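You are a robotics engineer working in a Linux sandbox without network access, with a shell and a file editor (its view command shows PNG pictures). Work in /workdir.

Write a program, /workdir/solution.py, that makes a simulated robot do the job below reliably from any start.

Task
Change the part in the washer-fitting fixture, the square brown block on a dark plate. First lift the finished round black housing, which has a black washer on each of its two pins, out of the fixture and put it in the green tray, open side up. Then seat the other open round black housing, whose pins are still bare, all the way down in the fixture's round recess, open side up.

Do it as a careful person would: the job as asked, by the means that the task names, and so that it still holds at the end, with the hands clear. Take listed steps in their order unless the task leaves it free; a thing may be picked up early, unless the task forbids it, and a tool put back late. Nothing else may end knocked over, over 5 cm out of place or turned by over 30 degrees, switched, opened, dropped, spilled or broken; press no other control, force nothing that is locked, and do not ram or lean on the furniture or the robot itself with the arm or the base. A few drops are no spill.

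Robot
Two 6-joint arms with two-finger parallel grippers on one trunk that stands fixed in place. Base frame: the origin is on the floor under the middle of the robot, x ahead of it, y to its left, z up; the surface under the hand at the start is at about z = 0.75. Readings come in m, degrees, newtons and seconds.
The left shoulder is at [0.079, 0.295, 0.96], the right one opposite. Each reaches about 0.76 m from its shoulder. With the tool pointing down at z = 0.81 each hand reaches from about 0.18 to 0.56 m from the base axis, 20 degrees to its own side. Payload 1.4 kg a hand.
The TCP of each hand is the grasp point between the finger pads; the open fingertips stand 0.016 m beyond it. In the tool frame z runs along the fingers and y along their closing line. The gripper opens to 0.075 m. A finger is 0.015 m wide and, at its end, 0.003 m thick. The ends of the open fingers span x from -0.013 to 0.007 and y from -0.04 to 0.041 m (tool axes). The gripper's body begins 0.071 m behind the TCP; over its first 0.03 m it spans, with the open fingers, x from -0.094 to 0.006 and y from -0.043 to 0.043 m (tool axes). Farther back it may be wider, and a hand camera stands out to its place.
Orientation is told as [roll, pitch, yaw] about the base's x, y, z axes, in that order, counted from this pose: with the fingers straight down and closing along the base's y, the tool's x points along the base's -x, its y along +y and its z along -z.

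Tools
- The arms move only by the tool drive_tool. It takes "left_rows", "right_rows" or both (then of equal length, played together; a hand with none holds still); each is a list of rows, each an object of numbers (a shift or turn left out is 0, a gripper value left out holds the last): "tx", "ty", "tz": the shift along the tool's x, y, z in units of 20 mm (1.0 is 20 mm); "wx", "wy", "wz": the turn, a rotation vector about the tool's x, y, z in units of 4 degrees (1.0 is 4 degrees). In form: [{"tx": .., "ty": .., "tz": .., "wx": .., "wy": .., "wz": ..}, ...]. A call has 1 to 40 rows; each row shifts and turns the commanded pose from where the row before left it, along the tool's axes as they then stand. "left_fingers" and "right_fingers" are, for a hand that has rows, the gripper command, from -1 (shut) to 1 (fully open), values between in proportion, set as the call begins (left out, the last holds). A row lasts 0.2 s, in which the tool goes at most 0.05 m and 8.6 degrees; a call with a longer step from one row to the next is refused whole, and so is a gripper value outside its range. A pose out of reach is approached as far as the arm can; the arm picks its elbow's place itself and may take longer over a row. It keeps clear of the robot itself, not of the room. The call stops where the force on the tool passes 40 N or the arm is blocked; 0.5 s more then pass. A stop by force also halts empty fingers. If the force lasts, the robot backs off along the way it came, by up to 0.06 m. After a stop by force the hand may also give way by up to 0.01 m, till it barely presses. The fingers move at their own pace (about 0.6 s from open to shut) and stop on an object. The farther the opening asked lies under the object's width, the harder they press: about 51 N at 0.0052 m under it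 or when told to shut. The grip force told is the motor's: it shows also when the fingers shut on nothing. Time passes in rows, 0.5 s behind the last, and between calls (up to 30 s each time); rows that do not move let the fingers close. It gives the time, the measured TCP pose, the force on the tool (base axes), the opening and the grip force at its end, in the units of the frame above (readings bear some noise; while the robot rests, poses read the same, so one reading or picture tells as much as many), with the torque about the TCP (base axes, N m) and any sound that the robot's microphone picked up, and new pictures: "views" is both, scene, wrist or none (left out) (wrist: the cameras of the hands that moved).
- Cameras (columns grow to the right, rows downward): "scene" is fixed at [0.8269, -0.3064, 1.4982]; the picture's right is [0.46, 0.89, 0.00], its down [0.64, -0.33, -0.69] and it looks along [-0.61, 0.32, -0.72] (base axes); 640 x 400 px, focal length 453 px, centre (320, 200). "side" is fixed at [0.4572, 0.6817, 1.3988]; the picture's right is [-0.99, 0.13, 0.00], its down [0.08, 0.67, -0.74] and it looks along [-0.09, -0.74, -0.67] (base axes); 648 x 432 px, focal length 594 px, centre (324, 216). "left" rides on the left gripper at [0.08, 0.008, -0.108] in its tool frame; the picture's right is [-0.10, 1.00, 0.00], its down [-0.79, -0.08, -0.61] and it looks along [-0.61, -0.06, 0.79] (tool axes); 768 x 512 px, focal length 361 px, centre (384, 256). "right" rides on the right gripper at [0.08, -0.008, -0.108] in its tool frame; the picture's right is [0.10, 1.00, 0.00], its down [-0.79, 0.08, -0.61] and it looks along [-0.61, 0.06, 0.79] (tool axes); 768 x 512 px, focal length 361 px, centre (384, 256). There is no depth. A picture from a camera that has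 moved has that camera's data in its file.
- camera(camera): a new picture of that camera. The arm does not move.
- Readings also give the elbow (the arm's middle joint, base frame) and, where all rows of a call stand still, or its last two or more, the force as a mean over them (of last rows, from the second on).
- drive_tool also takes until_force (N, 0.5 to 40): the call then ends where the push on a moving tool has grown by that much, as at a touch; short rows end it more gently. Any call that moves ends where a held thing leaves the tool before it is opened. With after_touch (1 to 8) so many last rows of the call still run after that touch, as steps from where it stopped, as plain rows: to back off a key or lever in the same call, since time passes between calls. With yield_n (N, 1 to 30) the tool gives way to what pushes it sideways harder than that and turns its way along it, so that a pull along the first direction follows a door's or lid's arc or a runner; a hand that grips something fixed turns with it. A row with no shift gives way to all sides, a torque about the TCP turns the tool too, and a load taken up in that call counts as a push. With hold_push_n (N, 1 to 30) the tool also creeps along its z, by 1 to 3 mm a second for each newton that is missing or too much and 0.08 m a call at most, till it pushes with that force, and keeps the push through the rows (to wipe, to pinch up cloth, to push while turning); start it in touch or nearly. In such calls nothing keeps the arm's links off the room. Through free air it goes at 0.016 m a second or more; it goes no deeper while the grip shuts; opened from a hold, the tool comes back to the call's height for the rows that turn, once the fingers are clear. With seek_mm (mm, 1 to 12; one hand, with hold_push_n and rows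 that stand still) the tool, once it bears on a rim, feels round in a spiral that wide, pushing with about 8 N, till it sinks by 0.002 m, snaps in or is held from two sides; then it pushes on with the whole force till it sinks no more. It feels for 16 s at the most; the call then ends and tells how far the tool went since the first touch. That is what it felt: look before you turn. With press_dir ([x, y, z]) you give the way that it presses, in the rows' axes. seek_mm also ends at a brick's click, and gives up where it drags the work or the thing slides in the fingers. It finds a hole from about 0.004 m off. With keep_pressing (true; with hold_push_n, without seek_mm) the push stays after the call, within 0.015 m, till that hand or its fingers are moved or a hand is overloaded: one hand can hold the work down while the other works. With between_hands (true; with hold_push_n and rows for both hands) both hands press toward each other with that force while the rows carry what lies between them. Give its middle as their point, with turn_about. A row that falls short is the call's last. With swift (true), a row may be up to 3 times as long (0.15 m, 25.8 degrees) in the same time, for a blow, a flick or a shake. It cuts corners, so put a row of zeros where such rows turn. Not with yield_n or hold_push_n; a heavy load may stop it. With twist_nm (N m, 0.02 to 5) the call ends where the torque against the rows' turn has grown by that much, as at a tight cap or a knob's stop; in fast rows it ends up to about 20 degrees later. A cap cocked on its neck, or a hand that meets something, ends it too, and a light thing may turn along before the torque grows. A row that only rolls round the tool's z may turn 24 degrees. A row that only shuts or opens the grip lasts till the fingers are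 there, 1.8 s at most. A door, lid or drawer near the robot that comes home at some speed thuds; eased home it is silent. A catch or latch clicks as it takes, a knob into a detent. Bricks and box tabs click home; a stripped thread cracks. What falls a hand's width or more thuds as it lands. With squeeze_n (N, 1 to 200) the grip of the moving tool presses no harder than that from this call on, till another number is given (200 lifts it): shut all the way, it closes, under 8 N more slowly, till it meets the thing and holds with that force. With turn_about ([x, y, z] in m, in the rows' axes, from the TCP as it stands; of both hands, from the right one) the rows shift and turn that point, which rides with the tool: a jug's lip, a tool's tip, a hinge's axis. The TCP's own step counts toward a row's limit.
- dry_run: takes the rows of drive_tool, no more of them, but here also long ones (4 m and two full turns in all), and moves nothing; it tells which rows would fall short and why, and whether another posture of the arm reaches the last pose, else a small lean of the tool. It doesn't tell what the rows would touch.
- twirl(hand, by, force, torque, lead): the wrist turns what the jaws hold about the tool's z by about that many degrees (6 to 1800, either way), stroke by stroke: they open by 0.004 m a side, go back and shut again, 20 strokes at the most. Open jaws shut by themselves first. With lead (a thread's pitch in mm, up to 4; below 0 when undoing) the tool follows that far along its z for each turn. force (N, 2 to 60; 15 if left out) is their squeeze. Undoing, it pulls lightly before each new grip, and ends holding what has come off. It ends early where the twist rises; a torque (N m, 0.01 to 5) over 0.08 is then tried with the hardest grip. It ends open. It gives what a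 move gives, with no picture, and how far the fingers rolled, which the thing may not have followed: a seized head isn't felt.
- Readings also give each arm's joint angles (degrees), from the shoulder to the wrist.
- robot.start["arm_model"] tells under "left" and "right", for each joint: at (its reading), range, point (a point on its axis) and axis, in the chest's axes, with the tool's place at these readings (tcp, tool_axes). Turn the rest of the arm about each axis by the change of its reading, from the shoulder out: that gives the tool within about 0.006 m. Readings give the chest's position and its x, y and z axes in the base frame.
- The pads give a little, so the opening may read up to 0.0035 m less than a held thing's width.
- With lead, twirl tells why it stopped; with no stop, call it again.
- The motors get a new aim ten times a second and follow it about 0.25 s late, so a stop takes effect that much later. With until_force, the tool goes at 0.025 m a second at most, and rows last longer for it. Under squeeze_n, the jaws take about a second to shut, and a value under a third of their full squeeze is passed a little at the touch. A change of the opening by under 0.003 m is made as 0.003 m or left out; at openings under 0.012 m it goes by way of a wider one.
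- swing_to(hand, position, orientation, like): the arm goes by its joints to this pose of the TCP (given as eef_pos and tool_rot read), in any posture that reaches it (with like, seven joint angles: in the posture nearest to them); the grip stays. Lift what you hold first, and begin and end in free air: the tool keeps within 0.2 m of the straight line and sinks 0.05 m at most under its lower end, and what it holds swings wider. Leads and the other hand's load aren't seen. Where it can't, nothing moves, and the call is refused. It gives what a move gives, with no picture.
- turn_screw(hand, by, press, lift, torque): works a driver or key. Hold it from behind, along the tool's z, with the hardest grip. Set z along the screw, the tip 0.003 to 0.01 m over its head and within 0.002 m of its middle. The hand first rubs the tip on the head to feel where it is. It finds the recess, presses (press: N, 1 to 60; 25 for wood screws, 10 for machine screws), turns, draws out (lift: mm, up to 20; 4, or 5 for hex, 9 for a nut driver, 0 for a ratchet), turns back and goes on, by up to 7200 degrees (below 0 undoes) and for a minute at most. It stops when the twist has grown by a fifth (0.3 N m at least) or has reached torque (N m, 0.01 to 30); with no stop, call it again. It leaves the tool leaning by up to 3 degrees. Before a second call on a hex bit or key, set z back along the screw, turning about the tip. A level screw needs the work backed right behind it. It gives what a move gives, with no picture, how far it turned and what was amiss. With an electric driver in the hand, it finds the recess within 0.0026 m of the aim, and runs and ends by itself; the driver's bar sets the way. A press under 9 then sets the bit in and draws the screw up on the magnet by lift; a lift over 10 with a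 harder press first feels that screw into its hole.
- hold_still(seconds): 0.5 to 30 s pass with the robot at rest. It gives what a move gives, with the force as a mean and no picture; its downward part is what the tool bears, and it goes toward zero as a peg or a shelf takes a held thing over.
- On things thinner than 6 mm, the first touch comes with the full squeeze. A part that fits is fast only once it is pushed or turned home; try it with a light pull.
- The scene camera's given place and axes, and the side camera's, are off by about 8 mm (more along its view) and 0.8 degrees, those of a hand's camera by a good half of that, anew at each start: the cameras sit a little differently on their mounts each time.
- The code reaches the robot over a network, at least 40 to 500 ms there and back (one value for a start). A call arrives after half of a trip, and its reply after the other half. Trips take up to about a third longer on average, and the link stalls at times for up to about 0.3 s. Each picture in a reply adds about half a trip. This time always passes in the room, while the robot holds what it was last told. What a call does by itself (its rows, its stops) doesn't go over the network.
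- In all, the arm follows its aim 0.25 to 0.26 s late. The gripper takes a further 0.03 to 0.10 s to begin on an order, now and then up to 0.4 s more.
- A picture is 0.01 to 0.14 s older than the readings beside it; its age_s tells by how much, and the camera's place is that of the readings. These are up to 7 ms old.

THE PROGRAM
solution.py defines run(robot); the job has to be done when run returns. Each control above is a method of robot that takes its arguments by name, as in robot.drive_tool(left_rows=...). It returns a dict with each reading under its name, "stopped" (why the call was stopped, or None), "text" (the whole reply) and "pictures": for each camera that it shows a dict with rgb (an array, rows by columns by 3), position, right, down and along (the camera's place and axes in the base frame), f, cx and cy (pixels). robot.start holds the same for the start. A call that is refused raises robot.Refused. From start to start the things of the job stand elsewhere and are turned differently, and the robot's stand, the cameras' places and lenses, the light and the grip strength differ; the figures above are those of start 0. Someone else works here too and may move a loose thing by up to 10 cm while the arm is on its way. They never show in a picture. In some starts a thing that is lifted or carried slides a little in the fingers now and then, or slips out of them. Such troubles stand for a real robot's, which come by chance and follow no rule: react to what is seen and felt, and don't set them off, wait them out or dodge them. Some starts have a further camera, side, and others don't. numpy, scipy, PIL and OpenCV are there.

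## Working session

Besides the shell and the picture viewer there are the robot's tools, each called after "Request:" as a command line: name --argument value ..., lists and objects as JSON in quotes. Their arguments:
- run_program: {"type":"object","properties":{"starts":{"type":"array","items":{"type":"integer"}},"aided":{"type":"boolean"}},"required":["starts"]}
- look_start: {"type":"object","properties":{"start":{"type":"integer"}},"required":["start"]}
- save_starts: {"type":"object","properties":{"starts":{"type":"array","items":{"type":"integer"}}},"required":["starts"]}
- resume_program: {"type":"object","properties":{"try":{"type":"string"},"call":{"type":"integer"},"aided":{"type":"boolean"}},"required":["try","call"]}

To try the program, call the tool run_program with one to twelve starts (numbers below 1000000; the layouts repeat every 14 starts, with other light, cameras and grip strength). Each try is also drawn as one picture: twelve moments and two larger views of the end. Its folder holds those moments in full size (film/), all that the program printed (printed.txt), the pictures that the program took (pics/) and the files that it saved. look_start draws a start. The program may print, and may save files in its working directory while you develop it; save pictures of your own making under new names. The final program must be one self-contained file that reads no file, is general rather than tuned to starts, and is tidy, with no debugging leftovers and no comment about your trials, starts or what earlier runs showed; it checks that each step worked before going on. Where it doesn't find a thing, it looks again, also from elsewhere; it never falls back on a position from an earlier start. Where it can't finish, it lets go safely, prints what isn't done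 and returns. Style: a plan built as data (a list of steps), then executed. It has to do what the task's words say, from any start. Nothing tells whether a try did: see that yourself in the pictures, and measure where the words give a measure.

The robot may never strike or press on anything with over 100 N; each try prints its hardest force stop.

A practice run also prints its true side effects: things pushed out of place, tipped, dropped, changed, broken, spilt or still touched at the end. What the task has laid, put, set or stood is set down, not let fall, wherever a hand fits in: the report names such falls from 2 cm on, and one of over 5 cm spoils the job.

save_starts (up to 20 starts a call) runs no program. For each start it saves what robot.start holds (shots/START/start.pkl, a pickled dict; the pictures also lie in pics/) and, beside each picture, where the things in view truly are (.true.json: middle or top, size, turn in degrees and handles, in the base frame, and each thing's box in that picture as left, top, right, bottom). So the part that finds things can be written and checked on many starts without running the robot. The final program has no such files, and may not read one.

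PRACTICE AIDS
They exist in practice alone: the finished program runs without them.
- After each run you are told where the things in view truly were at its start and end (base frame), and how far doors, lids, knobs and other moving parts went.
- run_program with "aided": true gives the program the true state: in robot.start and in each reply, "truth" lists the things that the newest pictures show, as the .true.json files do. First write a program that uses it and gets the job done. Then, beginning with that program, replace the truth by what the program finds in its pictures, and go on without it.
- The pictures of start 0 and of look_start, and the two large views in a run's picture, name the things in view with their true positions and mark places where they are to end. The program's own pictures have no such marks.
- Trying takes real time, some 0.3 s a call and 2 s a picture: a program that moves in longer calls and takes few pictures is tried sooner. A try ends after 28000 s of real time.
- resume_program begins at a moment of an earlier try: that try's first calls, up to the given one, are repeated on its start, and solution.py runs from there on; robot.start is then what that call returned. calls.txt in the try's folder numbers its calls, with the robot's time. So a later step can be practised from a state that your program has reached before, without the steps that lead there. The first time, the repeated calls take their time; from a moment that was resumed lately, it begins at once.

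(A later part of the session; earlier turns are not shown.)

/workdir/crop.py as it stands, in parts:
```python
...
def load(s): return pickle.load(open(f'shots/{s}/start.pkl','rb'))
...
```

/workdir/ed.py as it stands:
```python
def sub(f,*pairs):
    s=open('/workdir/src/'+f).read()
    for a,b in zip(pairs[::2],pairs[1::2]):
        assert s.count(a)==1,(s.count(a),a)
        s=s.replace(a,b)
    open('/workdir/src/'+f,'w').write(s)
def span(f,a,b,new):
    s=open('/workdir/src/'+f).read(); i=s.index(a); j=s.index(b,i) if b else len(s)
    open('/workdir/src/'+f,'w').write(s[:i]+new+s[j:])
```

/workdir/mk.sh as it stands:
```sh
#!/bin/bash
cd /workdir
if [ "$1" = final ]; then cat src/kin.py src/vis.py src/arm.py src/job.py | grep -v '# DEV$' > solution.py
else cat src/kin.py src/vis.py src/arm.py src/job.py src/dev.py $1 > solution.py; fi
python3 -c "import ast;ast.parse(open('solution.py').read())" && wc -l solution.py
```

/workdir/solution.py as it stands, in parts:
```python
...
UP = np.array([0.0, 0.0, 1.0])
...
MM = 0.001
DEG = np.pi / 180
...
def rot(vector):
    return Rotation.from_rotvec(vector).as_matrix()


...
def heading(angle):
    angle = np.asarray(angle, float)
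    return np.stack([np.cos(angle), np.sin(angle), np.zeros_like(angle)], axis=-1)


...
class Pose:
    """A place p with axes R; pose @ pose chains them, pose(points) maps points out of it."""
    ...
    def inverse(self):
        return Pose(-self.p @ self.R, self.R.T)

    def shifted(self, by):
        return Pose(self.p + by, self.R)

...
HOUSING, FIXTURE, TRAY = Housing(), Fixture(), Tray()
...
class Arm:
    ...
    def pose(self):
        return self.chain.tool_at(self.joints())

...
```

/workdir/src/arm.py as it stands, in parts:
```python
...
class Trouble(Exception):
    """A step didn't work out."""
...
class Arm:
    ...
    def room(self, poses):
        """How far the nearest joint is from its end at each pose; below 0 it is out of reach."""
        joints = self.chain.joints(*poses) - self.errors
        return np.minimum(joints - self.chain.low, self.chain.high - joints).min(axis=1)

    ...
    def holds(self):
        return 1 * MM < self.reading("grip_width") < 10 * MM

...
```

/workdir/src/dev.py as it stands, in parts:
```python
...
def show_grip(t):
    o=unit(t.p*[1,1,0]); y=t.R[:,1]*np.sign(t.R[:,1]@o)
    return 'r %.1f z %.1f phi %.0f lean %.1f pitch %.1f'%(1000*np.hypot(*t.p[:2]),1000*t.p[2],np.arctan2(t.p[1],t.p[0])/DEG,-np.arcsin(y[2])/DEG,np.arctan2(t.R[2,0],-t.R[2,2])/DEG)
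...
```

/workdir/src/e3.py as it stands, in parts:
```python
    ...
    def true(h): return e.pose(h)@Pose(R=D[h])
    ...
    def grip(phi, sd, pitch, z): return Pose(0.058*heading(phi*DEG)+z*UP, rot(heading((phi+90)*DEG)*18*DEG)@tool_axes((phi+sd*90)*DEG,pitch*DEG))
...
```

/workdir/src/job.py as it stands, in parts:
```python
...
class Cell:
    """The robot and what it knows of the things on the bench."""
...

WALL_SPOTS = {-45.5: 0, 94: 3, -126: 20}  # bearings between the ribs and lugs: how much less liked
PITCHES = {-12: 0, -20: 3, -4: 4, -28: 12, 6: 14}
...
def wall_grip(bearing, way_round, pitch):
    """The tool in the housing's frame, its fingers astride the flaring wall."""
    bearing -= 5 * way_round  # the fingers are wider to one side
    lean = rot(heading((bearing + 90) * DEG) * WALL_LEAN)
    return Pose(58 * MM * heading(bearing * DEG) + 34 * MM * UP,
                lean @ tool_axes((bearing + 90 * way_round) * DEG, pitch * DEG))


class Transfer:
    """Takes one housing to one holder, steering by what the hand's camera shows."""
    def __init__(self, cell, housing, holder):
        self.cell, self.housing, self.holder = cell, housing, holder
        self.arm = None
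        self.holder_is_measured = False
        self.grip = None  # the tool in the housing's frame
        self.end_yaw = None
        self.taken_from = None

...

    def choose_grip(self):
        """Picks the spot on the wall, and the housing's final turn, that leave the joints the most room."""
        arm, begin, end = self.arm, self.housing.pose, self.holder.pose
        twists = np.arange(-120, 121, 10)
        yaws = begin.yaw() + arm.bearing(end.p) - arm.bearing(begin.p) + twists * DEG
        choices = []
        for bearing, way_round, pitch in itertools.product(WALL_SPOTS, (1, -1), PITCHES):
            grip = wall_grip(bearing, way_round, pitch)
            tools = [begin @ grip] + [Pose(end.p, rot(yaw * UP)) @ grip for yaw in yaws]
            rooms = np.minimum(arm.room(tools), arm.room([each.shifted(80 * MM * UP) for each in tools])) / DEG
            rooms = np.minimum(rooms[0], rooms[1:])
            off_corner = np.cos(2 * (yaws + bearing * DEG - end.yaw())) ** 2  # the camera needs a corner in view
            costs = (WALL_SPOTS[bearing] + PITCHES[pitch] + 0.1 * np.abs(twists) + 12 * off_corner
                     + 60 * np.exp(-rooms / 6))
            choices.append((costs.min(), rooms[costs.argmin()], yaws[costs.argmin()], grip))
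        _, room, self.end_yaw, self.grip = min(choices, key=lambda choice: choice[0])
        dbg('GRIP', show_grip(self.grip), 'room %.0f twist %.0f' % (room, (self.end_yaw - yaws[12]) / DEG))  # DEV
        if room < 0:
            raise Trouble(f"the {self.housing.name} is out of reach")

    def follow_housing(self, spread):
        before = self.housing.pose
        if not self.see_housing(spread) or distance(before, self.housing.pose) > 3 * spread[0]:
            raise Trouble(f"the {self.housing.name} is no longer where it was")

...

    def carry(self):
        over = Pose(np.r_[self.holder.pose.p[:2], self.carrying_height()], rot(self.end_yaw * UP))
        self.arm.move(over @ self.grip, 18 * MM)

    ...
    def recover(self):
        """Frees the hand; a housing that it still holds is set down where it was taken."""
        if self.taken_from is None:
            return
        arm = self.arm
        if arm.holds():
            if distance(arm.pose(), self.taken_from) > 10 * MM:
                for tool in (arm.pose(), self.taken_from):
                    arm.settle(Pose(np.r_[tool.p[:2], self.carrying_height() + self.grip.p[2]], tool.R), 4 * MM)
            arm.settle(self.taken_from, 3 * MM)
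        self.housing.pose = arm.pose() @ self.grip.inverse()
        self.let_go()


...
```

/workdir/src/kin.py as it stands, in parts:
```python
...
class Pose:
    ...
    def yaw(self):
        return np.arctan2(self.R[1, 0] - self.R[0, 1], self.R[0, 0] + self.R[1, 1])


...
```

```bash
cd /workdir && python3 - <<'E'
import json,glob,pickle
seen={}
for s in (3,):
    for f in glob.glob(f'shots/{s}/pics/*.true.json'):
        d=json.load(open(f))
        for t in (d if isinstance(d,list) else d.get('things',d.values())): seen[t['name']]=t
L=pickle.load(open('runs/011_start3/log.pkl','rb'))
for tag,r in L:
    for t in r.get('truth',[]): seen.setdefault(t['name'],t)
for k,t in seen.items(): print({a:b for a,b in t.items() if a not in('box',)})
# worker's moves
for d in sorted(glob.glob('runs/0*_start*/log.pkl')):
    if int(d[5:8])<7: continue
    L=pickle.load(open(d,'rb')); P=[]
    for tag,r in L:
        for t in r.get('truth',[]):
            if t['name']=='empty round housing' and t['foot_top_z'][0]<0.752: P.append((t['centre'][0],t['centre'][1],t['yaw']))
    if P and abs(P[0][0]-P[-1][0])+abs(P[0][1]-P[-1][1])>0.02: print(d[5:16],P[0],P[-1])
E
```

```text
{'name': 'fully fitted round housing', 'centre': [0.52, -0.031, 0.8], 'size': [0.124, 0.123, 0.05], 'yaw': -90.0, 'tilt': 0, 'foot_top_z': [0.775, 0.825]}
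{'name': 'pass tray', 'centre': [0.356, -0.247, 0.77], 'size': [0.16, 0.16, 0.04], 'yaw': 75.0, 'tilt': 0, 'foot_top_z': [0.75, 0.79]}
{'name': 'empty round housing', 'centre': [0.354, 0.228, 0.775], 'size': [0.124, 0.123, 0.05], 'yaw': 88.0, 'tilt': 0, 'foot_top_z': [0.75, 0.799]}
{'name': 'brown nest', 'top': [0.52, -0.03, 0.775], 'size': [0.079, 0.079], 'yaw': -90.0}
{'name': 'rubber washer', 'centre': [0.541, -0.001, 0.81], 'size': [0.016, 0.016, 0.001], 'yaw': -90.0, 'tilt': 0, 'foot_top_z': [0.81, 0.811]}
{'name': 'brown nest fixture', 'centre': [0.523, -0.034, 0.769], 'size': [0.172, 0.162, 0.037], 'yaw': -90.0, 'tilt': 0, 'foot_top_z': [0.75, 0.787]}
{'name': 'housing cover', 'centre': [0.595, -0.24, 0.765], 'size': [0.129, 0.129, 0.029], 'yaw': -90.0, 'tilt': 0, 'foot_top_z': [0.75, 0.779]}
{'name': 'tablet', 'centre': [0.596, 0.346, 0.799], 'size': [0.16, 0.228, 0.008], 'yaw': -9.0, 'tilt': 23, 'foot_top_z': [0.75, 0.848]}
{'name': 'tablet button', 'centre': [0.63, 0.242, 0.761], 'handles': [[0.63, 0.241, 0.762]], 'moves': 'slides', 'axis': [0.06, 0.39, -0.92], 'now': -0.0, 'shut_open': [0.0, 0.001]}
{'name': 'black box lid', 'centre': [0.66, 0.434, 0.806], 'handles': [[0.671, 0.501, 0.806]], 'moves': 'turns', 'axis': [0.99, -0.16, 0.0], 'pivot': [0.649, 0.366, 0.806], 'now': -0.0, 'shut_open': [0.0, 170.0]}
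{'name': 'black accessory box', 'centre': [0.66, 0.433, 0.777], 'size': [0.136, 0.19, 0.055], 'yaw': -99.0, 'tilt': 0, 'foot_top_z': [0.75, 0.805]}
{'name': 'green push-button switch', 'centre': [0.701, 0.276, 0.767], 'size': [0.03, 0.034, 0.082], 'yaw': -23.0, 'tilt': 91, 'foot_top_z': [0.749, 0.784]}
{'name': 'console power switch', 'centre': [0.868, -0.233, 0.82], 'handles': [[0.87, -0.233, 0.825]], 'moves': 'turns', 'axis': [0.0, 1.0, 0.0], 'pivot': [0.862, -0.233, 0.807], 'now': 50.0, 'shut_open': [0.0, 50.0]}
{'name': 'reject tray', 'centre': [0.61, -0.695, 0.77], 'size': [0.16, 0.16, 0.04], 'yaw': -90.0, 'tilt': 0, 'foot_top_z': [0.75, 0.79]}
{'name': 'green button', 'centre': [0.72, 0.32, 0.766], 'handles': [[0.722, 0.323, 0.766]], 'moves': 'slides', 'axis': [-0.4, -0.92, 0.01], 'now': -0.0, 'shut_open': [0.0, 0.003]}
009_start1/ (0.426, 0.338, -73.0) (0.491, 0.323, -73.0)
010_start3/ (0.354, 0.228, 88.0) (0.353, 0.15, 88.0)
010_start5/ (0.341, 0.212, 52.0) (0.38, 0.124, 46.0)
011_start10 (0.345, 0.288, 140.0) (0.378, 0.238, 141.0)
011_start7/ (0.326, 0.286, -88.0) (0.376, 0.257, -88.0)
011_start8/ (0.345, 0.208, -155.0) (0.344, 0.131, -158.0)
011_start9/ (0.437, 0.262, -120.0) (0.458, 0.238, -125.0)
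```

View /workdir/runs/011_start3/film.png

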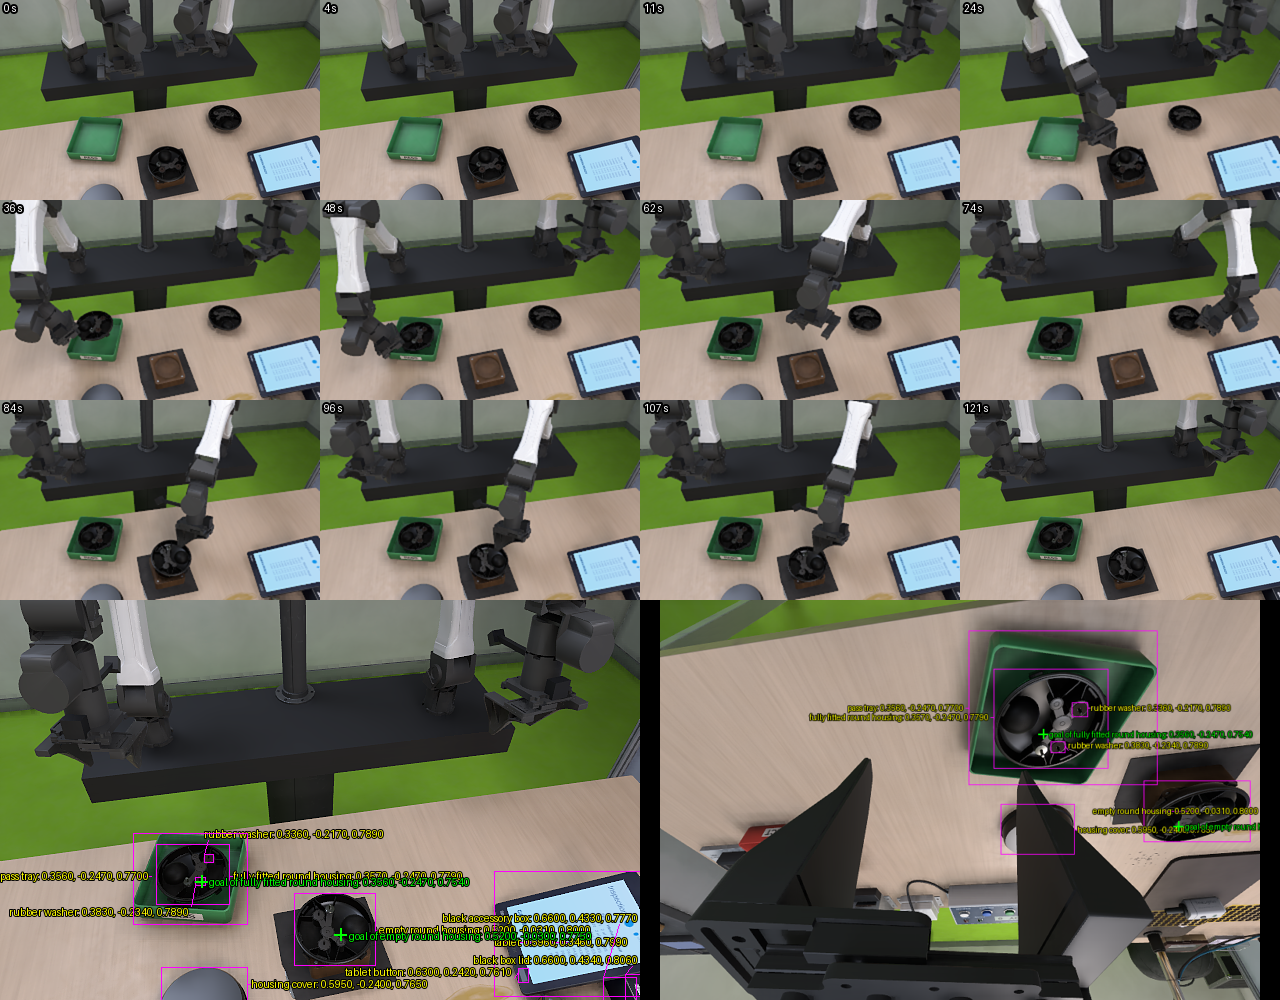

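```bash
cd /workdir && python3 - <<'E'
from ed import *
sub('job.py','WALL_SPOTS = {-45.5: 0, 94: 3, -126: 20}  # bearings between the ribs and lugs: how much less liked','WALL_SPOTS = {94: 0, -40: 1, 84: 5, 104: 5}  # bearings clear of the ribs, lugs and dome: how much less liked',
'    bearing -= 5 * way_round  # the fingers are wider to one side','    bearing -= way_round * (1.7 - 0.28 * pitch)  # the fingers stand out to one side of the TCP')
E
./mk.sh; cat > t23.py <<'E'
import pickle,sys,json,glob
exec(open('solution.py').read())
def dbg(*a): R.append(a)
class Rb: start=pickle.load(open('shots/0/start.pkl','rb'))
cell=Cell(Rb); tr=Transfer(cell,cell.bare,cell.fixture); tr.arm=cell.arms[0]
lay=[]
for s in range(14):
    T={}
    for f in glob.glob(f'shots/{s}/pics/*.true.json'):
        d=json.load(open(f))
        for t in (d if isinstance(d,list) else d.get('things',d.values())): T[t['name']]=t
    lay.append((np.array(T['brown nest']['top'][:2]),np.array(T['empty round housing']['centre'][:2]),T['empty round housing']['yaw']))
    print(s,lay[-1][0]*1000,(lay[-1][1]-lay[-1][0])*1000,lay[-1][2])
hand=MM*np.array([[x,y,z] for x in(7,-10,-30) for y in np.linspace(-75,75,11) for z in (-53,)]+[[-94,y,-71] for y in (-43,0,43)]+[[95,y,-100] for y in (-20,20)])
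rng=np.random.default_rng(1); out=[]
for k in range(1400):
    R=[]; f,h,yaw=lay[k%14]
    tab=Pose(np.r_[f+[.076,.376],.799],rot(-9*DEG*UP)@rot([23*DEG,0,0]))
    def gap(P):
        q=tab.inverse()(P); d=np.maximum(np.abs(q)-[.08,.114,.004],0); d[:,2]=np.maximum(q[:,2]-.004,0); return np.linalg.norm(d,axis=1).min()
    p=np.r_[h,.75]+heading(rng.uniform(0,7))*rng.uniform(0.05,.1)
    if gap(p[None])<0.07 or np.abs(p[:2]-f).max()<0.14: continue
    cell.bare.pose=Pose(p,rot(UP*rng.uniform(0,2*np.pi))); cell.fixture.pose=Pose([*f,.75])
    try: tr.choose_grip()
    except Trouble: pass
    a=cell.bare.pose@tr.grip; b=Pose(np.r_[f,.75+.058],rot(tr.end_yaw*UP))@tr.grip
    way=[a]+tr.arm.way(a.shifted(.058*UP),b,.02)+[b.shifted(-.033*UP)]
    g=[gap(w(hand)) for w in way]; gh=min(gap((w@tr.grip.inverse())(HOUSING.hull)) for w in way)
    out.append((min(g),np.argmin(g),gh,k%14,(p[:2]-f)*1000,R[0][1:]))
g=np.array([o[0] for o in out]); print(len(g),(g<=0).mean(),(g<0.01).mean(),(g<0.02).mean(),'housing',np.mean([o[2]<0.004 for o in out]))
for o in sorted(out,key=lambda o:o[0])[:8]: print(o)
E
python3 t23.py
```

```text
1022 solution.py
0 [520.  70.] [-190.  185.] 21.0
1 [570.  70.] [-144.  268.] -73.0
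2 [520. -30.] [-203.  212.] -90.0
3 [520. -30.] [-166.  258.] 88.0
4 [520.  20.] [-172.  224.] 122.0
5 [520. -30.] [-179.  242.] 52.0
6 [520.  20.] [-164.  294.] 0.0
7 [520.  20.] [-194.  266.] -88.0
8 [520. -30.] [-175.  238.] -155.0
9 [570.  20.] [-133.  242.] -120.0
10 [470.  70.] [-125.  218.] 140.0
11 [520. -30.] [-167.  214.] 117.0
12 [520.  70.] [-143.  185.] 106.0
13 [520.  20.] [-189.  253.] 8.0
1287 0.003108003108003108 0.010878010878010878 0.023310023310023312 housing 0.0
(np.float64(0.0), np.int64(0), np.float64(0.02554697434302639), 6, array([-100.2,  332.2]), ('r 58.0 z 34.0 phi -30 lean 24.0 pitch -28.0', 'room 13 twist 50'))
(np.float64(0.0), np.int64(0), np.float64(0.03414761758201834), 11, array([-111.2,  280.3]), ('r 58.0 z 34.0 phi -30 lean 24.0 pitch -28.0', 'room 22 twist 50'))
(np.float64(0.0), np.int64(0), np.float64(0.03797541617606814), 8, array([-114.5,  272.7]), ('r 58.0 z 34.0 phi -30 lean 24.0 pitch -28.0', 'room 13 twist 60'))
(np.float64(0.0), np.int64(0), np.float64(0.04547332024817963), 3, array([-121.2,  327.9]), ('r 58.0 z 34.0 phi -30 lean 24.0 pitch -28.0', 'room 15 twist 60'))
(np.float64(0.0004042500330936373), np.int64(0), np.float64(0.03847712667450869), 8, array([-116. ,  306.5]), ('r 58.0 z 34.0 phi -30 lean 24.0 pitch -28.0', 'room 20 twist 50'))
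(np.float64(0.0010349994800942924), np.int64(0), np.float64(0.026133362415808166), 3, array([-97.8, 262.4]), ('r 58.0 z 34.0 phi -30 lean 24.0 pitch -28.0', 'room 24 twist 50'))
(np.float64(0.003221233516416741), np.int64(0), np.float64(0.031199122524266293), 5, array([-99.7, 250. ]), ('r 58.0 z 34.0 phi -33 lean 24.0 pitch -20.0', 'room 17 twist 50'))
(np.float64(0.0035932438946252344), np.int64(0), np.float64(0.05672819578405102), 5, array([-135.6,  329.4]), ('r 58.0 z 34.0 phi -30 lean 24.0 pitch -28.0', 'room 8 twist 70'))
```

```bash
cd /workdir && python3 - <<'E'
from ed import *
span('job.py','    def choose_grip(self):','    def follow_housing','''    def strain(self, tools):
        """A cost that grows as the joints run out of room at, and a little over, each tool pose; 1 at their end."""
        rooms = np.minimum(self.arm.room(tools), self.arm.room([each.shifted(80 * MM * UP) for each in tools]))
        return np.exp(-rooms / (6 * DEG))

    def best_end_yaw(self, grip):
        """How the housing had best be turned in the holder with this grip, and at what cost."""
        begin, end = self.housing.pose, self.holder.pose
        twists = np.arange(-120, 121, 10)
        yaws = begin.yaw() + self.arm.bearing(end.p) - self.arm.bearing(begin.p) + twists * DEG
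        off_corner = np.cos(2 * (yaws + np.arctan2(grip.p[1], grip.p[0]) - end.yaw())) ** 2  # the camera needs one
        costs = (60 * self.strain([Pose(end.p, rot(yaw * UP)) @ grip for yaw in yaws])
                 + 12 * off_corner + 0.1 * np.abs(twists))
        return yaws[costs.argmin()], costs.min()

    def choose_grip(self):
        """Picks a spot on the wall that leaves the joints room and keeps the hand on the robot's side."""
        def cost(choice):
            bearing, way_round, pitch = choice
            grip = wall_grip(*choice)
            far_side = max(0, (self.housing.pose.R @ heading(bearing * DEG))[0])
            return (WALL_SPOTS[bearing] + PITCHES[pitch] + 15 * self.failed_spots.count(bearing) + 25 * far_side ** 2
                    + 60 * self.strain([self.housing.pose @ grip])[0] + self.best_end_yaw(grip)[1])

        choice = min(itertools.product(WALL_SPOTS, (1, -1), PITCHES), key=cost)
        self.spot, self.grip = choice[0], wall_grip(*choice)
        self.end_yaw = self.best_end_yaw(self.grip)[0]  # DEV
        dbg('GRIP', show_grip(self.grip), 'room %.0f %.0f' % tuple(-6 * np.log(self.strain([self.housing.pose @ self.grip, Pose(self.holder.pose.p, rot(self.end_yaw * UP)) @ self.grip]))))  # DEV
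        if self.strain([self.housing.pose @ self.grip])[0] > 1:
            raise Trouble(f"the {self.housing.name} is out of reach")

''')
sub('job.py','''        self.grip = None  # the tool in the housing's frame
''','''        self.spot, self.failed_spots = None, []
        self.grip = None  # the tool in the housing's frame
''','''    def carry(self):
''','''    def carry(self):
        self.end_yaw, _ = self.best_end_yaw(self.grip)
''','''        arm = self.arm
        if arm.holds():''','''        arm = self.arm
        self.failed_spots.append(self.spot)
        if arm.holds():''')
E
./mk.sh; sed -i 's/    print(s,lay/    0 and print(s,lay/' t23.py; cat >> t23.py <<'E'
r=np.array([[float(x) for x in o[5][1].split()[1:]] for o in out]); print(np.percentile(r,[0,1,5,25,50],axis=0))
import collections; print(collections.Counter(o[5][0][14:] for o in out).most_common())
E
python3 t23.py
```

```text
1036 solution.py
1287 0.001554001554001554 0.008547008547008548 0.017871017871017872 housing 0.0
(np.float64(0.0), np.int64(0), np.float64(0.03414761758201834), 11, array([-111.2,  280.3]), ('r 58.0 z 34.0 phi -30 lean 24.0 pitch -28.0', 'room 22 25'))
(np.float64(0.0), np.int64(0), np.float64(0.04547332024817963), 3, array([-121.2,  327.9]), ('r 58.0 z 34.0 phi -30 lean 24.0 pitch -28.0', 'room 15 26'))
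(np.float64(0.0004042500330936373), np.int64(0), np.float64(0.03847712667450869), 8, array([-116. ,  306.5]), ('r 58.0 z 34.0 phi -30 lean 24.0 pitch -28.0', 'room 20 20'))
(np.float64(0.0007438684146372533), np.int64(0), np.float64(0.026133362415808253), 3, array([-97.8, 262.4]), ('r 58.0 z 34.0 phi -33 lean 24.0 pitch -20.0', 'room 13 41'))
(np.float64(0.003221233516416741), np.int64(0), np.float64(0.031199122524266293), 5, array([-99.7, 250. ]), ('r 58.0 z 34.0 phi -33 lean 24.0 pitch -20.0', 'room 19 41'))
(np.float64(0.0033107963726594115), np.int64(0), np.float64(0.02302568450420149), 11, array([-80.1, 235.1]), ('r 58.0 z 34.0 phi -30 lean 24.0 pitch -28.0', 'room 27 26'))
(np.float64(0.006318430977571463), np.int64(0), np.float64(0.02559954753143299), 4, array([-87.8, 241.7]), ('r 58.0 z 34.0 phi -33 lean 24.0 pitch -20.0', 'room 19 32'))
(np.float64(0.008718221957222275), np.int64(0), np.float64(0.0161892900090791), 10, array([-69.8, 234.7]), ('r 58.0 z 34.0 phi -33 lean 24.0 pitch -20.0', 'room 11 25'))
[[ 4. 15.]
 [ 6. 17.]
 [10. 20.]
 [15. 27.]
 [19. 33.]]
[('phi -35 lean 24.0 pitch -12.0', 165), ('phi 89 lean 24.0 pitch -12.0', 112), ('phi -40 lean 24.0 pitch 6.0', 107), ('phi -45 lean 24.0 pitch -12.0', 106), ('phi 77 lean 24.0 pitch -20.0', 86), ('phi 99 lean 24.0 pitch -12.0', 82), ('phi -43 lean 24.0 pitch -4.0', 81), ('phi -33 lean 24.0 pitch -20.0', 70), ('phi 84 lean 24.0 pitch 6.0', 63), ('phi 87 lean 24.0 pitch -20.0', 63), ('phi -47 lean 24.0 pitch -20.0', 62), ('phi 97 lean 24.0 pitch -4.0', 59), ('phi 91 lean 24.0 pitch -4.0', 40), ('phi -37 lean 24.0 pitch -4.0', 36), ('phi 94 lean 24.0 pitch 6.0', 33), ('phi 87 lean 24.0 pitch -4.0', 30), ('phi -30 lean 24.0 pitch -28.0', 25), ('phi 79 lean 24.0 pitch -12.0', 24), ('phi 101 lean 24.0 pitch -4.0',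 15), ('phi 104 lean 24.0 pitch 6.0', 9), ('phi 101 lean 24.0 pitch -20.0', 7), ('phi 74 lean 24.0 pitch -28.0', 6), ('phi 109 lean 24.0 pitch -12.0', 3), ('phi 111 lean 24.0 pitch -20.0', 3)]
```

Request:
run_program --starts '[11,12,13,23,24,29,30,33,42,45]' --aided true

```text
start 11: the program ran to its end; ended at 111 s after 61 calls; force stops 0; side effects: none; picture: runs/012_start11/film.png
truly, at the start (base frame, m): fully fitted round housing middle [0.52, -0.031, 0.8], turned -90.0 degrees; pass tray top [0.308, -0.293, 0.754], turned 101.0 degrees; empty round housing middle [0.353, 0.184, 0.775], turned 117.0 degrees; brown nest top [0.52, -0.03, 0.775], turned -90.0 degrees; pass tray middle [0.308, -0.293, 0.77], turned 101.0 degrees; rubber washer middle [0.541, -0.001, 0.81], turned -90.0 degrees; rubber washer middle [0.541, -0.051, 0.81], turned -90.0 degrees; brown nest fixture middle [0.523, -0.034, 0.769], turned -90.0 degrees; housing cover middle [0.595, -0.24, 0.765], turned -90.0 degrees; tablet button middle [0.63, 0.242, 0.761], slid to -0.0 (shut 0.0, open 0.001); tablet middle [0.596, 0.346, 0.799], turned -9.0 degrees
truly, at the end (base frame, m): fully fitted round housing middle [0.309, -0.294, 0.779], turned -8.0 degrees; pass tray top [0.308, -0.293, 0.754], turned 101.0 degrees; empty round housing middle [0.52, -0.03, 0.8], turned 163.0 degrees; brown nest top [0.52, -0.03, 0.775], turned -90.0 degrees; rubber washer middle [0.282, -0.269, 0.789], turned -8.0 degrees; rubber washer middle [0.333, -0.276, 0.789], turned -8.0 degrees; pass tray middle [0.308, -0.293, 0.77], turned 101.0 degrees; tablet middle [0.596, 0.346, 0.799], turned -9.0 degrees; housing cover middle [0.595, -0.24, 0.765], turned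 -90.0 degrees; tablet button middle [0.63, 0.242, 0.761], slid to -0.0 (shut 0.0, open 0.001); black box lid middle [0.66, 0.434, 0.806], turned to -0.0 degrees (shut 0.0, open 170.0); black accessory box middle [0.66, 0.433, 0.777], turned -99.0 degrees
truly, parts that move: tablet button slides from 0 (shut) to 1 (open) mm: -0 at the start, -0 to -0 on the way, -0 at the end; black box lid turns from 0 (shut) to 170 (open) degrees: -0 at the start, -0 to -0 on the way, -0 at the end; console power switch turns from 0 (shut) to 50 (open) degrees: 50 at the start, 50 to 50 on the way, 50 at the end; inspect button slides from 0 (shut) to 3 (open) mm: -0 at the start, -0 to -0 on the way, -0 at the end; green button slides from 0 (shut) to 3 (open) mm: -0 at the start, -0 to -0 on the way, -0 at the end
The part is changed.

start 12: the program ran to its end; ended at 104 s after 70 calls; force stops 0; side effects: none; picture: runs/012_start12/film.png
truly, at the start (base frame, m): fully fitted round housing middle [0.52, 0.069, 0.8], turned -90.0 degrees; pass tray top [0.363, -0.175, 0.754], turned 156.0 degrees; empty round housing middle [0.377, 0.255, 0.775], turned 106.0 degrees; brown nest top [0.52, 0.07, 0.775], turned -90.0 degrees; pass tray middle [0.363, -0.175, 0.77], turned 156.0 degrees; rubber washer middle [0.541, 0.099, 0.81], turned -90.0 degrees; rubber washer middle [0.541, 0.049, 0.81], turned -90.0 degrees; brown nest fixture middle [0.523, 0.066, 0.769], turned -90.0 degrees; housing cover middle [0.595, -0.14, 0.765], turned -90.0 degrees; tablet button middle [0.63, 0.342, 0.761], slid to -0.0 (shut 0.0, open 0.001); tablet middle [0.596, 0.446, 0.799], turned -9.0 degrees
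truly, at the end (base frame, m): fully fitted round housing middle [0.365, -0.174, 0.779], turned -19.0 degrees; pass tray top [0.363, -0.175, 0.754], turned 156.0 degrees; empty round housing middle [0.52, 0.069, 0.8], turned 170.0 degrees; brown nest top [0.52, 0.07, 0.775], turned -90.0 degrees; rubber washer middle [0.343, -0.145, 0.789], turned -19.0 degrees; rubber washer middle [0.391, -0.161, 0.789], turned -19.0 degrees; pass tray middle [0.363, -0.175, 0.77], turned 156.0 degrees; tablet middle [0.596, 0.446, 0.799], turned -9.0 degrees; tablet button middle [0.63, 0.342, 0.761], slid to -0.0 (shut 0.0, open 0.001); brown nest fixture middle [0.523, 0.066, 0.769], turned -90.0 degrees; housing cover middle [0.595, -0.14, 0.765], turned -90.0 degrees
truly, parts that move: tablet button slides from 0 (shut) to 1 (open) mm: -0 at the start, -0 to -0 on the way, -0 at the end; console power switch turns from 0 (shut) to 50 (open) degrees: 50 at the start, 50 to 50 on the way, 50 at the end; inspect button slides from 0 (shut) to 3 (open) mm: -0 at the start, -0 to -0 on the way, -0 at the end; black box lid turns from 0 (shut) to 170 (open) degrees: -0 at the start, -0 to -0 on the way, -0 at the end; green button slides from 0 (shut) to 3 (open) mm: -0 at the start, -0 to -0 on the way, -0 at the end
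The part is changed.

start 13: the program ran to its end; ended at 150 s after 79 calls; force stops 0; side effects: none; picture: runs/012_start13/film.png
truly, at the start (base frame, m): fully fitted round housing middle [0.52, 0.019, 0.8], turned -90.0 degrees; pass tray top [0.302, -0.15, 0.754], turned -177.0 degrees; empty round housing middle [0.331, 0.273, 0.775], turned 8.0 degrees; brown nest top [0.52, 0.02, 0.775], turned -90.0 degrees; pass tray middle [0.302, -0.15, 0.77], turned -177.0 degrees; rubber washer middle [0.541, -0.001, 0.81], turned -90.0 degrees; rubber washer middle [0.541, 0.049, 0.81], turned -90.0 degrees; brown nest fixture middle [0.523, 0.016, 0.769], turned -90.0 degrees; housing cover middle [0.595, -0.19, 0.765], turned -90.0 degrees; tablet button middle [0.63, 0.292, 0.761], slid to -0.0 (shut 0.0, open 0.001); tablet middle [0.596, 0.396, 0.799], turned -9.0 degrees
truly, at the end (base frame, m): fully fitted round housing middle [0.303, -0.149, 0.779], turned 5.0 degrees; pass tray top [0.302, -0.15, 0.754], turned -177.0 degrees; empty round housing middle [0.522, 0.019, 0.8], turned 33.0 degrees; brown nest top [0.52, 0.02, 0.775], turned -90.0 degrees; rubber washer middle [0.271, -0.131, 0.789], turned 5.0 degrees; rubber washer middle [0.322, -0.126, 0.789], turned 5.0 degrees; pass tray middle [0.302, -0.15, 0.77], turned -177.0 degrees; tablet middle [0.596, 0.396, 0.799], turned -9.0 degrees; housing cover middle [0.595, -0.19, 0.765], turned -90.0 degrees; tablet button middle [0.63, 0.292, 0.761], slid to -0.0 (shut 0.0, open 0.001); black box lid middle [0.66, 0.484, 0.806], turned to -0.0 degrees (shut 0.0, open 170.0)
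truly, parts that move: tablet button slides from 0 (shut) to 1 (open) mm: -0 at the start, -0 to -0 on the way, -0 at the end; black box lid turns from 0 (shut) to 170 (open) degrees: -0 at the start, -0 to -0 on the way, -0 at the end; console power switch turns from 0 (shut) to 50 (open) degrees: 50 at the start, 50 to 50 on the way, 50 at the end; inspect button slides from 0 (shut) to 3 (open) mm: -0 at the start, -0 to -0 on the way, -0 at the end; green button slides from 0 (shut) to 3 (open) mm: -0 at the start, -0 to -0 on the way, -0 at the end
The part is changed.

start 23: the program ran to its end; ended at 132 s after 75 calls; force stops 0; side effects: none; picture: runs/012_start23/film.png
truly, at the start (base frame, m): fully fitted round housing middle [0.57, 0.019, 0.8], turned -90.0 degrees; pass tray top [0.418, -0.224, 0.754], turned 155.0 degrees; empty round housing middle [0.437, 0.262, 0.775], turned -120.0 degrees; brown nest top [0.57, 0.02, 0.775], turned -90.0 degrees; pass tray middle [0.418, -0.224, 0.77], turned 155.0 degrees; rubber washer middle [0.591, -0.001, 0.81], turned -90.0 degrees; brown nest fixture middle [0.573, 0.016, 0.769], turned -90.0 degrees; rubber washer middle [0.591, 0.049, 0.81], turned -90.0 degrees; housing cover middle [0.645, -0.19, 0.765], turned -90.0 degrees
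truly, at the end (base frame, m): fully fitted round housing middle [0.416, -0.222, 0.779], turned -23.0 degrees; pass tray top [0.418, -0.224, 0.754], turned 155.0 degrees; empty round housing middle [0.571, 0.02, 0.8], turned -174.0 degrees; brown nest top [0.57, 0.02, 0.775], turned -90.0 degrees; rubber washer middle [0.397, -0.191, 0.789], turned -23.0 degrees; rubber washer middle [0.443, -0.211, 0.789], turned -23.0 degrees; pass tray middle [0.418, -0.224, 0.77], turned 155.0 degrees; tablet middle [0.646, 0.396, 0.799], turned -9.0 degrees; housing cover middle [0.645, -0.19, 0.765], turned -90.0 degrees; tablet button middle [0.68, 0.292, 0.761], slid to -0.0 (shut 0.0, open 0.001)
truly, parts that move: tablet button slides from 0 (shut) to 1 (open) mm: -0 at the start, -0 to -0 on the way, -0 at the end; console power switch turns from 0 (shut) to 50 (open) degrees: 50 at the start, 50 to 50 on the way, 50 at the end; inspect button slides from 0 (shut) to 3 (open) mm: -0 at the start, -0 to -0 on the way, -0 at the end; green button slides from 0 (shut) to 3 (open) mm: -0 at the start, -0 to -0 on the way, -0 at the end; black box lid turns from 0 (shut) to 170 (open) degrees: -0 at the start, -0 to -0 on the way, -0 at the end
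The part is changed.

start 24: the program ran to its end; ended at 108 s after 69 calls; force stops 0; side effects: none; picture: runs/012_start24/film.png
truly, at the start (base frame, m): fully fitted round housing middle [0.47, 0.069, 0.8], turned -90.0 degrees; pass tray top [0.351, -0.271, 0.754], turned 144.0 degrees; empty round housing middle [0.345, 0.288, 0.775], turned 140.0 degrees; brown nest top [0.47, 0.07, 0.775], turned -90.0 degrees; pass tray middle [0.351, -0.271, 0.77], turned 144.0 degrees; rubber washer middle [0.491, 0.049, 0.81], turned -90.0 degrees; rubber washer middle [0.491, 0.099, 0.81], turned -90.0 degrees; housing cover middle [0.545, -0.14, 0.765], turned -90.0 degrees; brown nest fixture middle [0.473, 0.066, 0.769], turned -90.0 degrees; tablet button middle [0.58, 0.342, 0.761], slid to -0.0 (shut 0.0, open 0.001); tablet middle [0.546, 0.446, 0.799], turned -9.0 degrees; green push-button switch middle [0.651, 0.376, 0.767], turned -23.0 degrees
truly, at the end (base frame, m): fully fitted round housing middle [0.352, -0.272, 0.779], turned -30.0 degrees; pass tray top [0.351, -0.271, 0.754], turned 144.0 degrees; empty round housing middle [0.47, 0.069, 0.8], turned 164.0 degrees; brown nest top [0.47, 0.07, 0.775], turned -90.0 degrees; rubber washer middle [0.337, -0.24, 0.789], turned -30.0 degrees; rubber washer middle [0.381, -0.264, 0.789], turned -30.0 degrees; pass tray middle [0.351, -0.271, 0.77], turned 144.0 degrees; tablet middle [0.546, 0.446, 0.799], turned -9.0 degrees; tablet button middle [0.58, 0.342, 0.761], slid to -0.0 (shut 0.0, open 0.001); housing cover middle [0.545, -0.14, 0.765], turned -90.0 degrees; brown nest fixture middle [0.473, 0.066, 0.769], turned -90.0 degrees; black box lid middle [0.61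, 0.534, 0.806], turned to -0.0 degrees (shut 0.0, open 170.0); green push-button switch middle [0.651, 0.376, 0.767], turned -23.0 degrees; reject tray middle [0.56, -0.595, 0.77], turned -90.0 degrees; black accessory box middle [0.61, 0.533, 0.777], turned -99.0 degrees
truly, parts that move: tablet button slides from 0 (shut) to 1 (open) mm: -0 at the start, -0 to -0 on the way, -0 at the end; black box lid turns from 0 (shut) to 170 (open) degrees: -0 at the start, -0 to -0 on the way, -0 at the end; inspect button slides from 0 (shut) to 3 (open) mm: -0 at the start, -0 to -0 on the way, -0 at the end; green button slides from 0 (shut) to 3 (open) mm: -0 at the start, -0 to -0 on the way, -0 at the end; console power switch turns from 0 (shut) to 50 (open) degrees: 50 at the start, 50 to 50 on the way, 50 at the end
The part is changed.

start 29: the program ran to its end; ended at 119 s after 64 calls; force stops 0; side effects: none; picture: runs/012_start29/film.png
truly, at the start (base frame, m): fully fitted round housing middle [0.57, 0.069, 0.8], turned -90.0 degrees; pass tray top [0.462, -0.191, 0.754], turned -25.0 degrees; empty round housing middle [0.426, 0.338, 0.775], turned -73.0 degrees; brown nest top [0.57, 0.07, 0.775], turned -90.0 degrees; pass tray middle [0.462, -0.191, 0.77], turned -25.0 degrees; rubber washer middle [0.591, 0.099, 0.81], turned -90.0 degrees; rubber washer middle [0.591, 0.049, 0.81], turned -90.0 degrees; brown nest fixture middle [0.573, 0.066, 0.769], turned -90.0 degrees; tablet button middle [0.68, 0.342, 0.761], slid to -0.0 (shut 0.0, open 0.001); housing cover middle [0.645, -0.14, 0.765], turned -90.0 degrees; tablet middle [0.646, 0.446, 0.799], turned -9.0 degrees
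truly, at the end (base frame, m): fully fitted round housing middle [0.463, -0.189, 0.779], turned -30.0 degrees; pass tray top [0.462, -0.191, 0.754], turned -25.0 degrees; empty round housing middle [0.57, 0.069, 0.8], turned -107.0 degrees; brown nest top [0.57, 0.07, 0.775], turned -90.0 degrees; rubber washer middle [0.448, -0.156, 0.789], turned -30.0 degrees; pass tray middle [0.462, -0.191, 0.77], turned -25.0 degrees; rubber washer middle [0.492, -0.181, 0.789], turned -30.0 degrees; tablet middle [0.646, 0.446, 0.799], turned -9.0 degrees
truly, parts that move: tablet button slides from 0 (shut) to 1 (open) mm: -0 at the start, -0 to -0 on the way, -0 at the end; console power switch turns from 0 (shut) to 50 (open) degrees: 50 at the start, 50 to 50 on the way, 50 at the end; inspect button slides from 0 (shut) to 3 (open) mm: -0 at the start, -0 to -0 on the way, -0 at the end; reset button slides from 0 (shut) to 3 (open) mm: -0 at the start, -0 to -0 on the way, -0 at the end; clear button slides from 0 (shut) to 3 (open) mm: -0 at the start, -0 to -0 on the way, -0 at the end; black box lid turns from 0 (shut) to 170 (open) degrees: -0 at the start, -0 to -0 on the way, -0 at the end; green button slides from 0 (shut) to 3 (open) mm: -0 at the start, -0 to -0 on the way, -0 at the end
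The part is changed.

start 30: the program ran to its end; ended at 124 s after 81 calls; force stops 0; side effects: none; picture: runs/012_start30/film.png
truly, at the start (base frame, m): fully fitted round housing middle [0.52, -0.031, 0.8], turned -90.0 degrees; pass tray top [0.395, -0.389, 0.754], turned 96.0 degrees; empty round housing middle [0.317, 0.182, 0.775], turned -90.0 degrees; brown nest top [0.52, -0.03, 0.775], turned -90.0 degrees; rubber washer middle [0.541, -0.001, 0.81], turned -90.0 degrees; rubber washer middle [0.541, -0.051, 0.81], turned -90.0 degrees; pass tray middle [0.395, -0.389, 0.77], turned 96.0 degrees; brown nest fixture middle [0.523, -0.034, 0.769], turned -90.0 degrees; housing cover middle [0.595, -0.24, 0.765], turned -90.0 degrees; tablet button middle [0.63, 0.242, 0.761], slid to -0.0 (shut 0.0, open 0.001); tablet middle [0.596, 0.346, 0.799], turned -9.0 degrees
truly, at the end (base frame, m): fully fitted round housing middle [0.398, -0.387, 0.779], turned -77.0 degrees; pass tray top [0.395, -0.389, 0.754], turned 96.0 degrees; empty round housing middle [0.521, -0.03, 0.8], turned -177.0 degrees; brown nest top [0.52, -0.03, 0.775], turned -90.0 degrees; rubber washer middle [0.411, -0.354, 0.789], turned -77.0 degrees; rubber washer middle [0.423, -0.403, 0.789], turned -77.0 degrees; pass tray middle [0.395, -0.389, 0.77], turned 96.0 degrees; tablet middle [0.596, 0.346, 0.799], turned -9.0 degrees; housing cover middle [0.595, -0.24, 0.765], turned -90.0 degrees; tablet button middle [0.63, 0.242, 0.761], slid to -0.0 (shut 0.0, open 0.001); black box lid middle [0.66, 0.434, 0.806], turned to -0.0 degrees (shut 0.0, open 170.0); black accessory box middle [0.66, 0.433, 0.777], turned -99.0 degrees; brown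 nest fixture middle [0.523, -0.034, 0.769], turned -90.0 degrees
truly, parts that move: tablet button slides from 0 (shut) to 1 (open) mm: -0 at the start, -0 to -0 on the way, -0 at the end; black box lid turns from 0 (shut) to 170 (open) degrees: -0 at the start, -0 to -0 on the way, -0 at the end; console power switch turns from 0 (shut) to 50 (open) degrees: 50 at the start, 50 to 50 on the way, 50 at the end; green button slides from 0 (shut) to 3 (open) mm: -0 at the start, -0 to -0 on the way, -0 at the end
Trying to seat the bare housing in the fixture: the bare housing is no longer where it was.
The part is changed.

start 33: the program ran to its end; ended at 125 s after 64 calls; force stops 0; side effects: none; picture: runs/012_start33/film.png
truly, at the start (base frame, m): fully fitted round housing middle [0.52, -0.031, 0.8], turned -90.0 degrees; pass tray top [0.332, -0.168, 0.754], turned 10.0 degrees; empty round housing middle [0.341, 0.212, 0.775], turned 52.0 degrees; brown nest top [0.52, -0.03, 0.775], turned -90.0 degrees; pass tray middle [0.332, -0.168, 0.77], turned 10.0 degrees; rubber washer middle [0.541, -0.051, 0.81], turned -90.0 degrees; rubber washer middle [0.541, -0.001, 0.81], turned -90.0 degrees; brown nest fixture middle [0.523, -0.034, 0.769], turned -90.0 degrees; housing cover middle [0.595, -0.24, 0.765], turned -90.0 degrees; tablet button middle [0.63, 0.242, 0.761], slid to -0.0 (shut 0.0, open 0.001); tablet middle [0.596, 0.346, 0.799], turned -9.0 degrees
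truly, at the end (base frame, m): fully fitted round housing middle [0.333, -0.168, 0.779], turned 4.0 degrees; pass tray top [0.332, -0.168, 0.754], turned 10.0 degrees; empty round housing middle [0.521, -0.031, 0.8], turned 155.0 degrees; brown nest top [0.52, -0.03, 0.775], turned -90.0 degrees; rubber washer middle [0.302, -0.149, 0.789], turned 4.0 degrees; rubber washer middle [0.352, -0.145, 0.789], turned 4.0 degrees; pass tray middle [0.332, -0.168, 0.77], turned 10.0 degrees; tablet middle [0.596, 0.346, 0.799], turned -9.0 degrees; housing cover middle [0.595, -0.24, 0.765], turned -90.0 degrees; tablet button middle [0.63, 0.242, 0.761], slid to -0.0 (shut 0.0, open 0.001); black box lid middle [0.66, 0.434, 0.806], turned to -0.0 degrees (shut 0.0, open 170.0); brown nest fixture middle [0.523, -0.034, 0.769], turned -90.0 degrees; black accessory box middle [0.66, 0.433, 0.777], turned -99.0 degrees
truly, parts that move: tablet button slides from 0 (shut) to 1 (open) mm: -0 at the start, -0 to -0 on the way, -0 at the end; black box lid turns from 0 (shut) to 170 (open) degrees: -0 at the start, -0 to -0 on the way, -0 at the end; console power switch turns from 0 (shut) to 50 (open) degrees: 50 at the start, 50 to 50 on the way, 50 at the end; inspect button slides from 0 (shut) to 3 (open) mm: -0 at the start, -0 to -0 on the way, -0 at the end; green button slides from 0 (shut) to 3 (open) mm: -0 at the start, -0 to -0 on the way, -0 at the end
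The part is changed.

start 42: the program ran to its end; ended at 114 s after 71 calls; force stops 0; side effects: none; picture: runs/012_start42/film.png
truly, at the start (base frame, m): fully fitted round housing middle [0.52, 0.069, 0.8], turned -90.0 degrees; pass tray top [0.347, -0.189, 0.754], turned 40.0 degrees; empty round housing middle [0.33, 0.255, 0.775], turned 21.0 degrees; brown nest top [0.52, 0.07, 0.775], turned -90.0 degrees; pass tray middle [0.347, -0.189, 0.77], turned 40.0 degrees; rubber washer middle [0.541, 0.099, 0.81], turned -90.0 degrees; rubber washer middle [0.541, 0.049, 0.81], turned -90.0 degrees; brown nest fixture middle [0.523, 0.066, 0.769], turned -90.0 degrees; housing cover middle [0.595, -0.14, 0.765], turned -90.0 degrees
truly, at the end (base frame, m): fully fitted round housing middle [0.348, -0.188, 0.779], turned -40.0 degrees; pass tray top [0.347, -0.189, 0.754], turned 40.0 degrees; empty round housing middle [0.521, 0.069, 0.8], turned 35.0 degrees; brown nest top [0.52, 0.07, 0.775], turned -90.0 degrees; rubber washer middle [0.377, -0.186, 0.789], turned -40.0 degrees; rubber washer middle [0.338, -0.153, 0.789], turned -40.0 degrees; pass tray middle [0.347, -0.189, 0.77], turned 40.0 degrees; tablet middle [0.596, 0.446, 0.799], turned -9.0 degrees; housing cover middle [0.595, -0.14, 0.765], turned -90.0 degrees; tablet button middle [0.63, 0.342, 0.761], slid to -0.0 (shut 0.0, open 0.001); brown nest fixture middle [0.523, 0.066, 0.769], turned -90.0 degrees
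truly, parts that move: tablet button slides from 0 (shut) to 1 (open) mm: -0 at the start, -0 to -0 on the way, -0 at the end; black box lid turns from 0 (shut) to 170 (open) degrees: -0 at the start, -0 to -0 on the way, -0 at the end
The part is changed.

start 45: the program ran to its end; ended at 109 s after 60 calls; force stops 0; side effects: none; picture: runs/012_start45/film.png
truly, at the start (base frame, m): fully fitted round housing middle [0.52, -0.031, 0.8], turned -90.0 degrees; pass tray top [0.356, -0.247, 0.754], turned 75.0 degrees; empty round housing middle [0.354, 0.228, 0.775], turned 88.0 degrees; brown nest top [0.52, -0.03, 0.775], turned -90.0 degrees; rubber washer middle [0.541, -0.001, 0.81], turned -90.0 degrees; rubber washer middle [0.541, -0.051, 0.81], turned -90.0 degrees; brown nest fixture middle [0.523, -0.034, 0.769], turned -90.0 degrees; pass tray middle [0.356, -0.247, 0.77], turned 75.0 degrees; tablet button middle [0.63, 0.242, 0.761], slid to -0.0 (shut 0.0, open 0.001); tablet middle [0.596, 0.346, 0.799], turned -9.0 degrees
truly, at the end (base frame, m): fully fitted round housing middle [0.357, -0.246, 0.779], turned -21.0 degrees; pass tray top [0.356, -0.247, 0.754], turned 75.0 degrees; empty round housing middle [0.521, -0.031, 0.8], turned 166.0 degrees; brown nest top [0.52, -0.03, 0.775], turned -90.0 degrees; rubber washer middle [0.337, -0.216, 0.789], turned -21.0 degrees; rubber washer middle [0.384, -0.234, 0.789], turned -21.0 degrees; pass tray middle [0.356, -0.247, 0.77], turned 75.0 degrees; tablet middle [0.596, 0.346, 0.799], turned -9.0 degrees; housing cover middle [0.595, -0.24, 0.765], turned -90.0 degrees; tablet button middle [0.63, 0.242, 0.761], slid to -0.0 (shut 0.0, open 0.001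); black box lid middle [0.66, 0.434, 0.806], turned to -0.0 degrees (shut 0.0, open 170.0); black accessory box middle [0.66, 0.433, 0.777], turned -99.0 degrees
truly, parts that move: tablet button slides from 0 (shut) to 1 (open) mm: -0 at the start, -0 to -0 on the way, -0 at the end; black box lid turns from 0 (shut) to 170 (open) degrees: -0 at the start, -0 to -0 on the way, -0 at the end; console power switch turns from 0 (shut) to 50 (open) degrees: 50 at the start, 50 to 50 on the way, 50 at the end; inspect button slides from 0 (shut) to 3 (open) mm: -0 at the start, -0 to -0 on the way, -0 at the end; green button slides from 0 (shut) to 3 (open) mm: -0 at the start, -0 to -0 on the way, -0 at the end
The part is changed.
```

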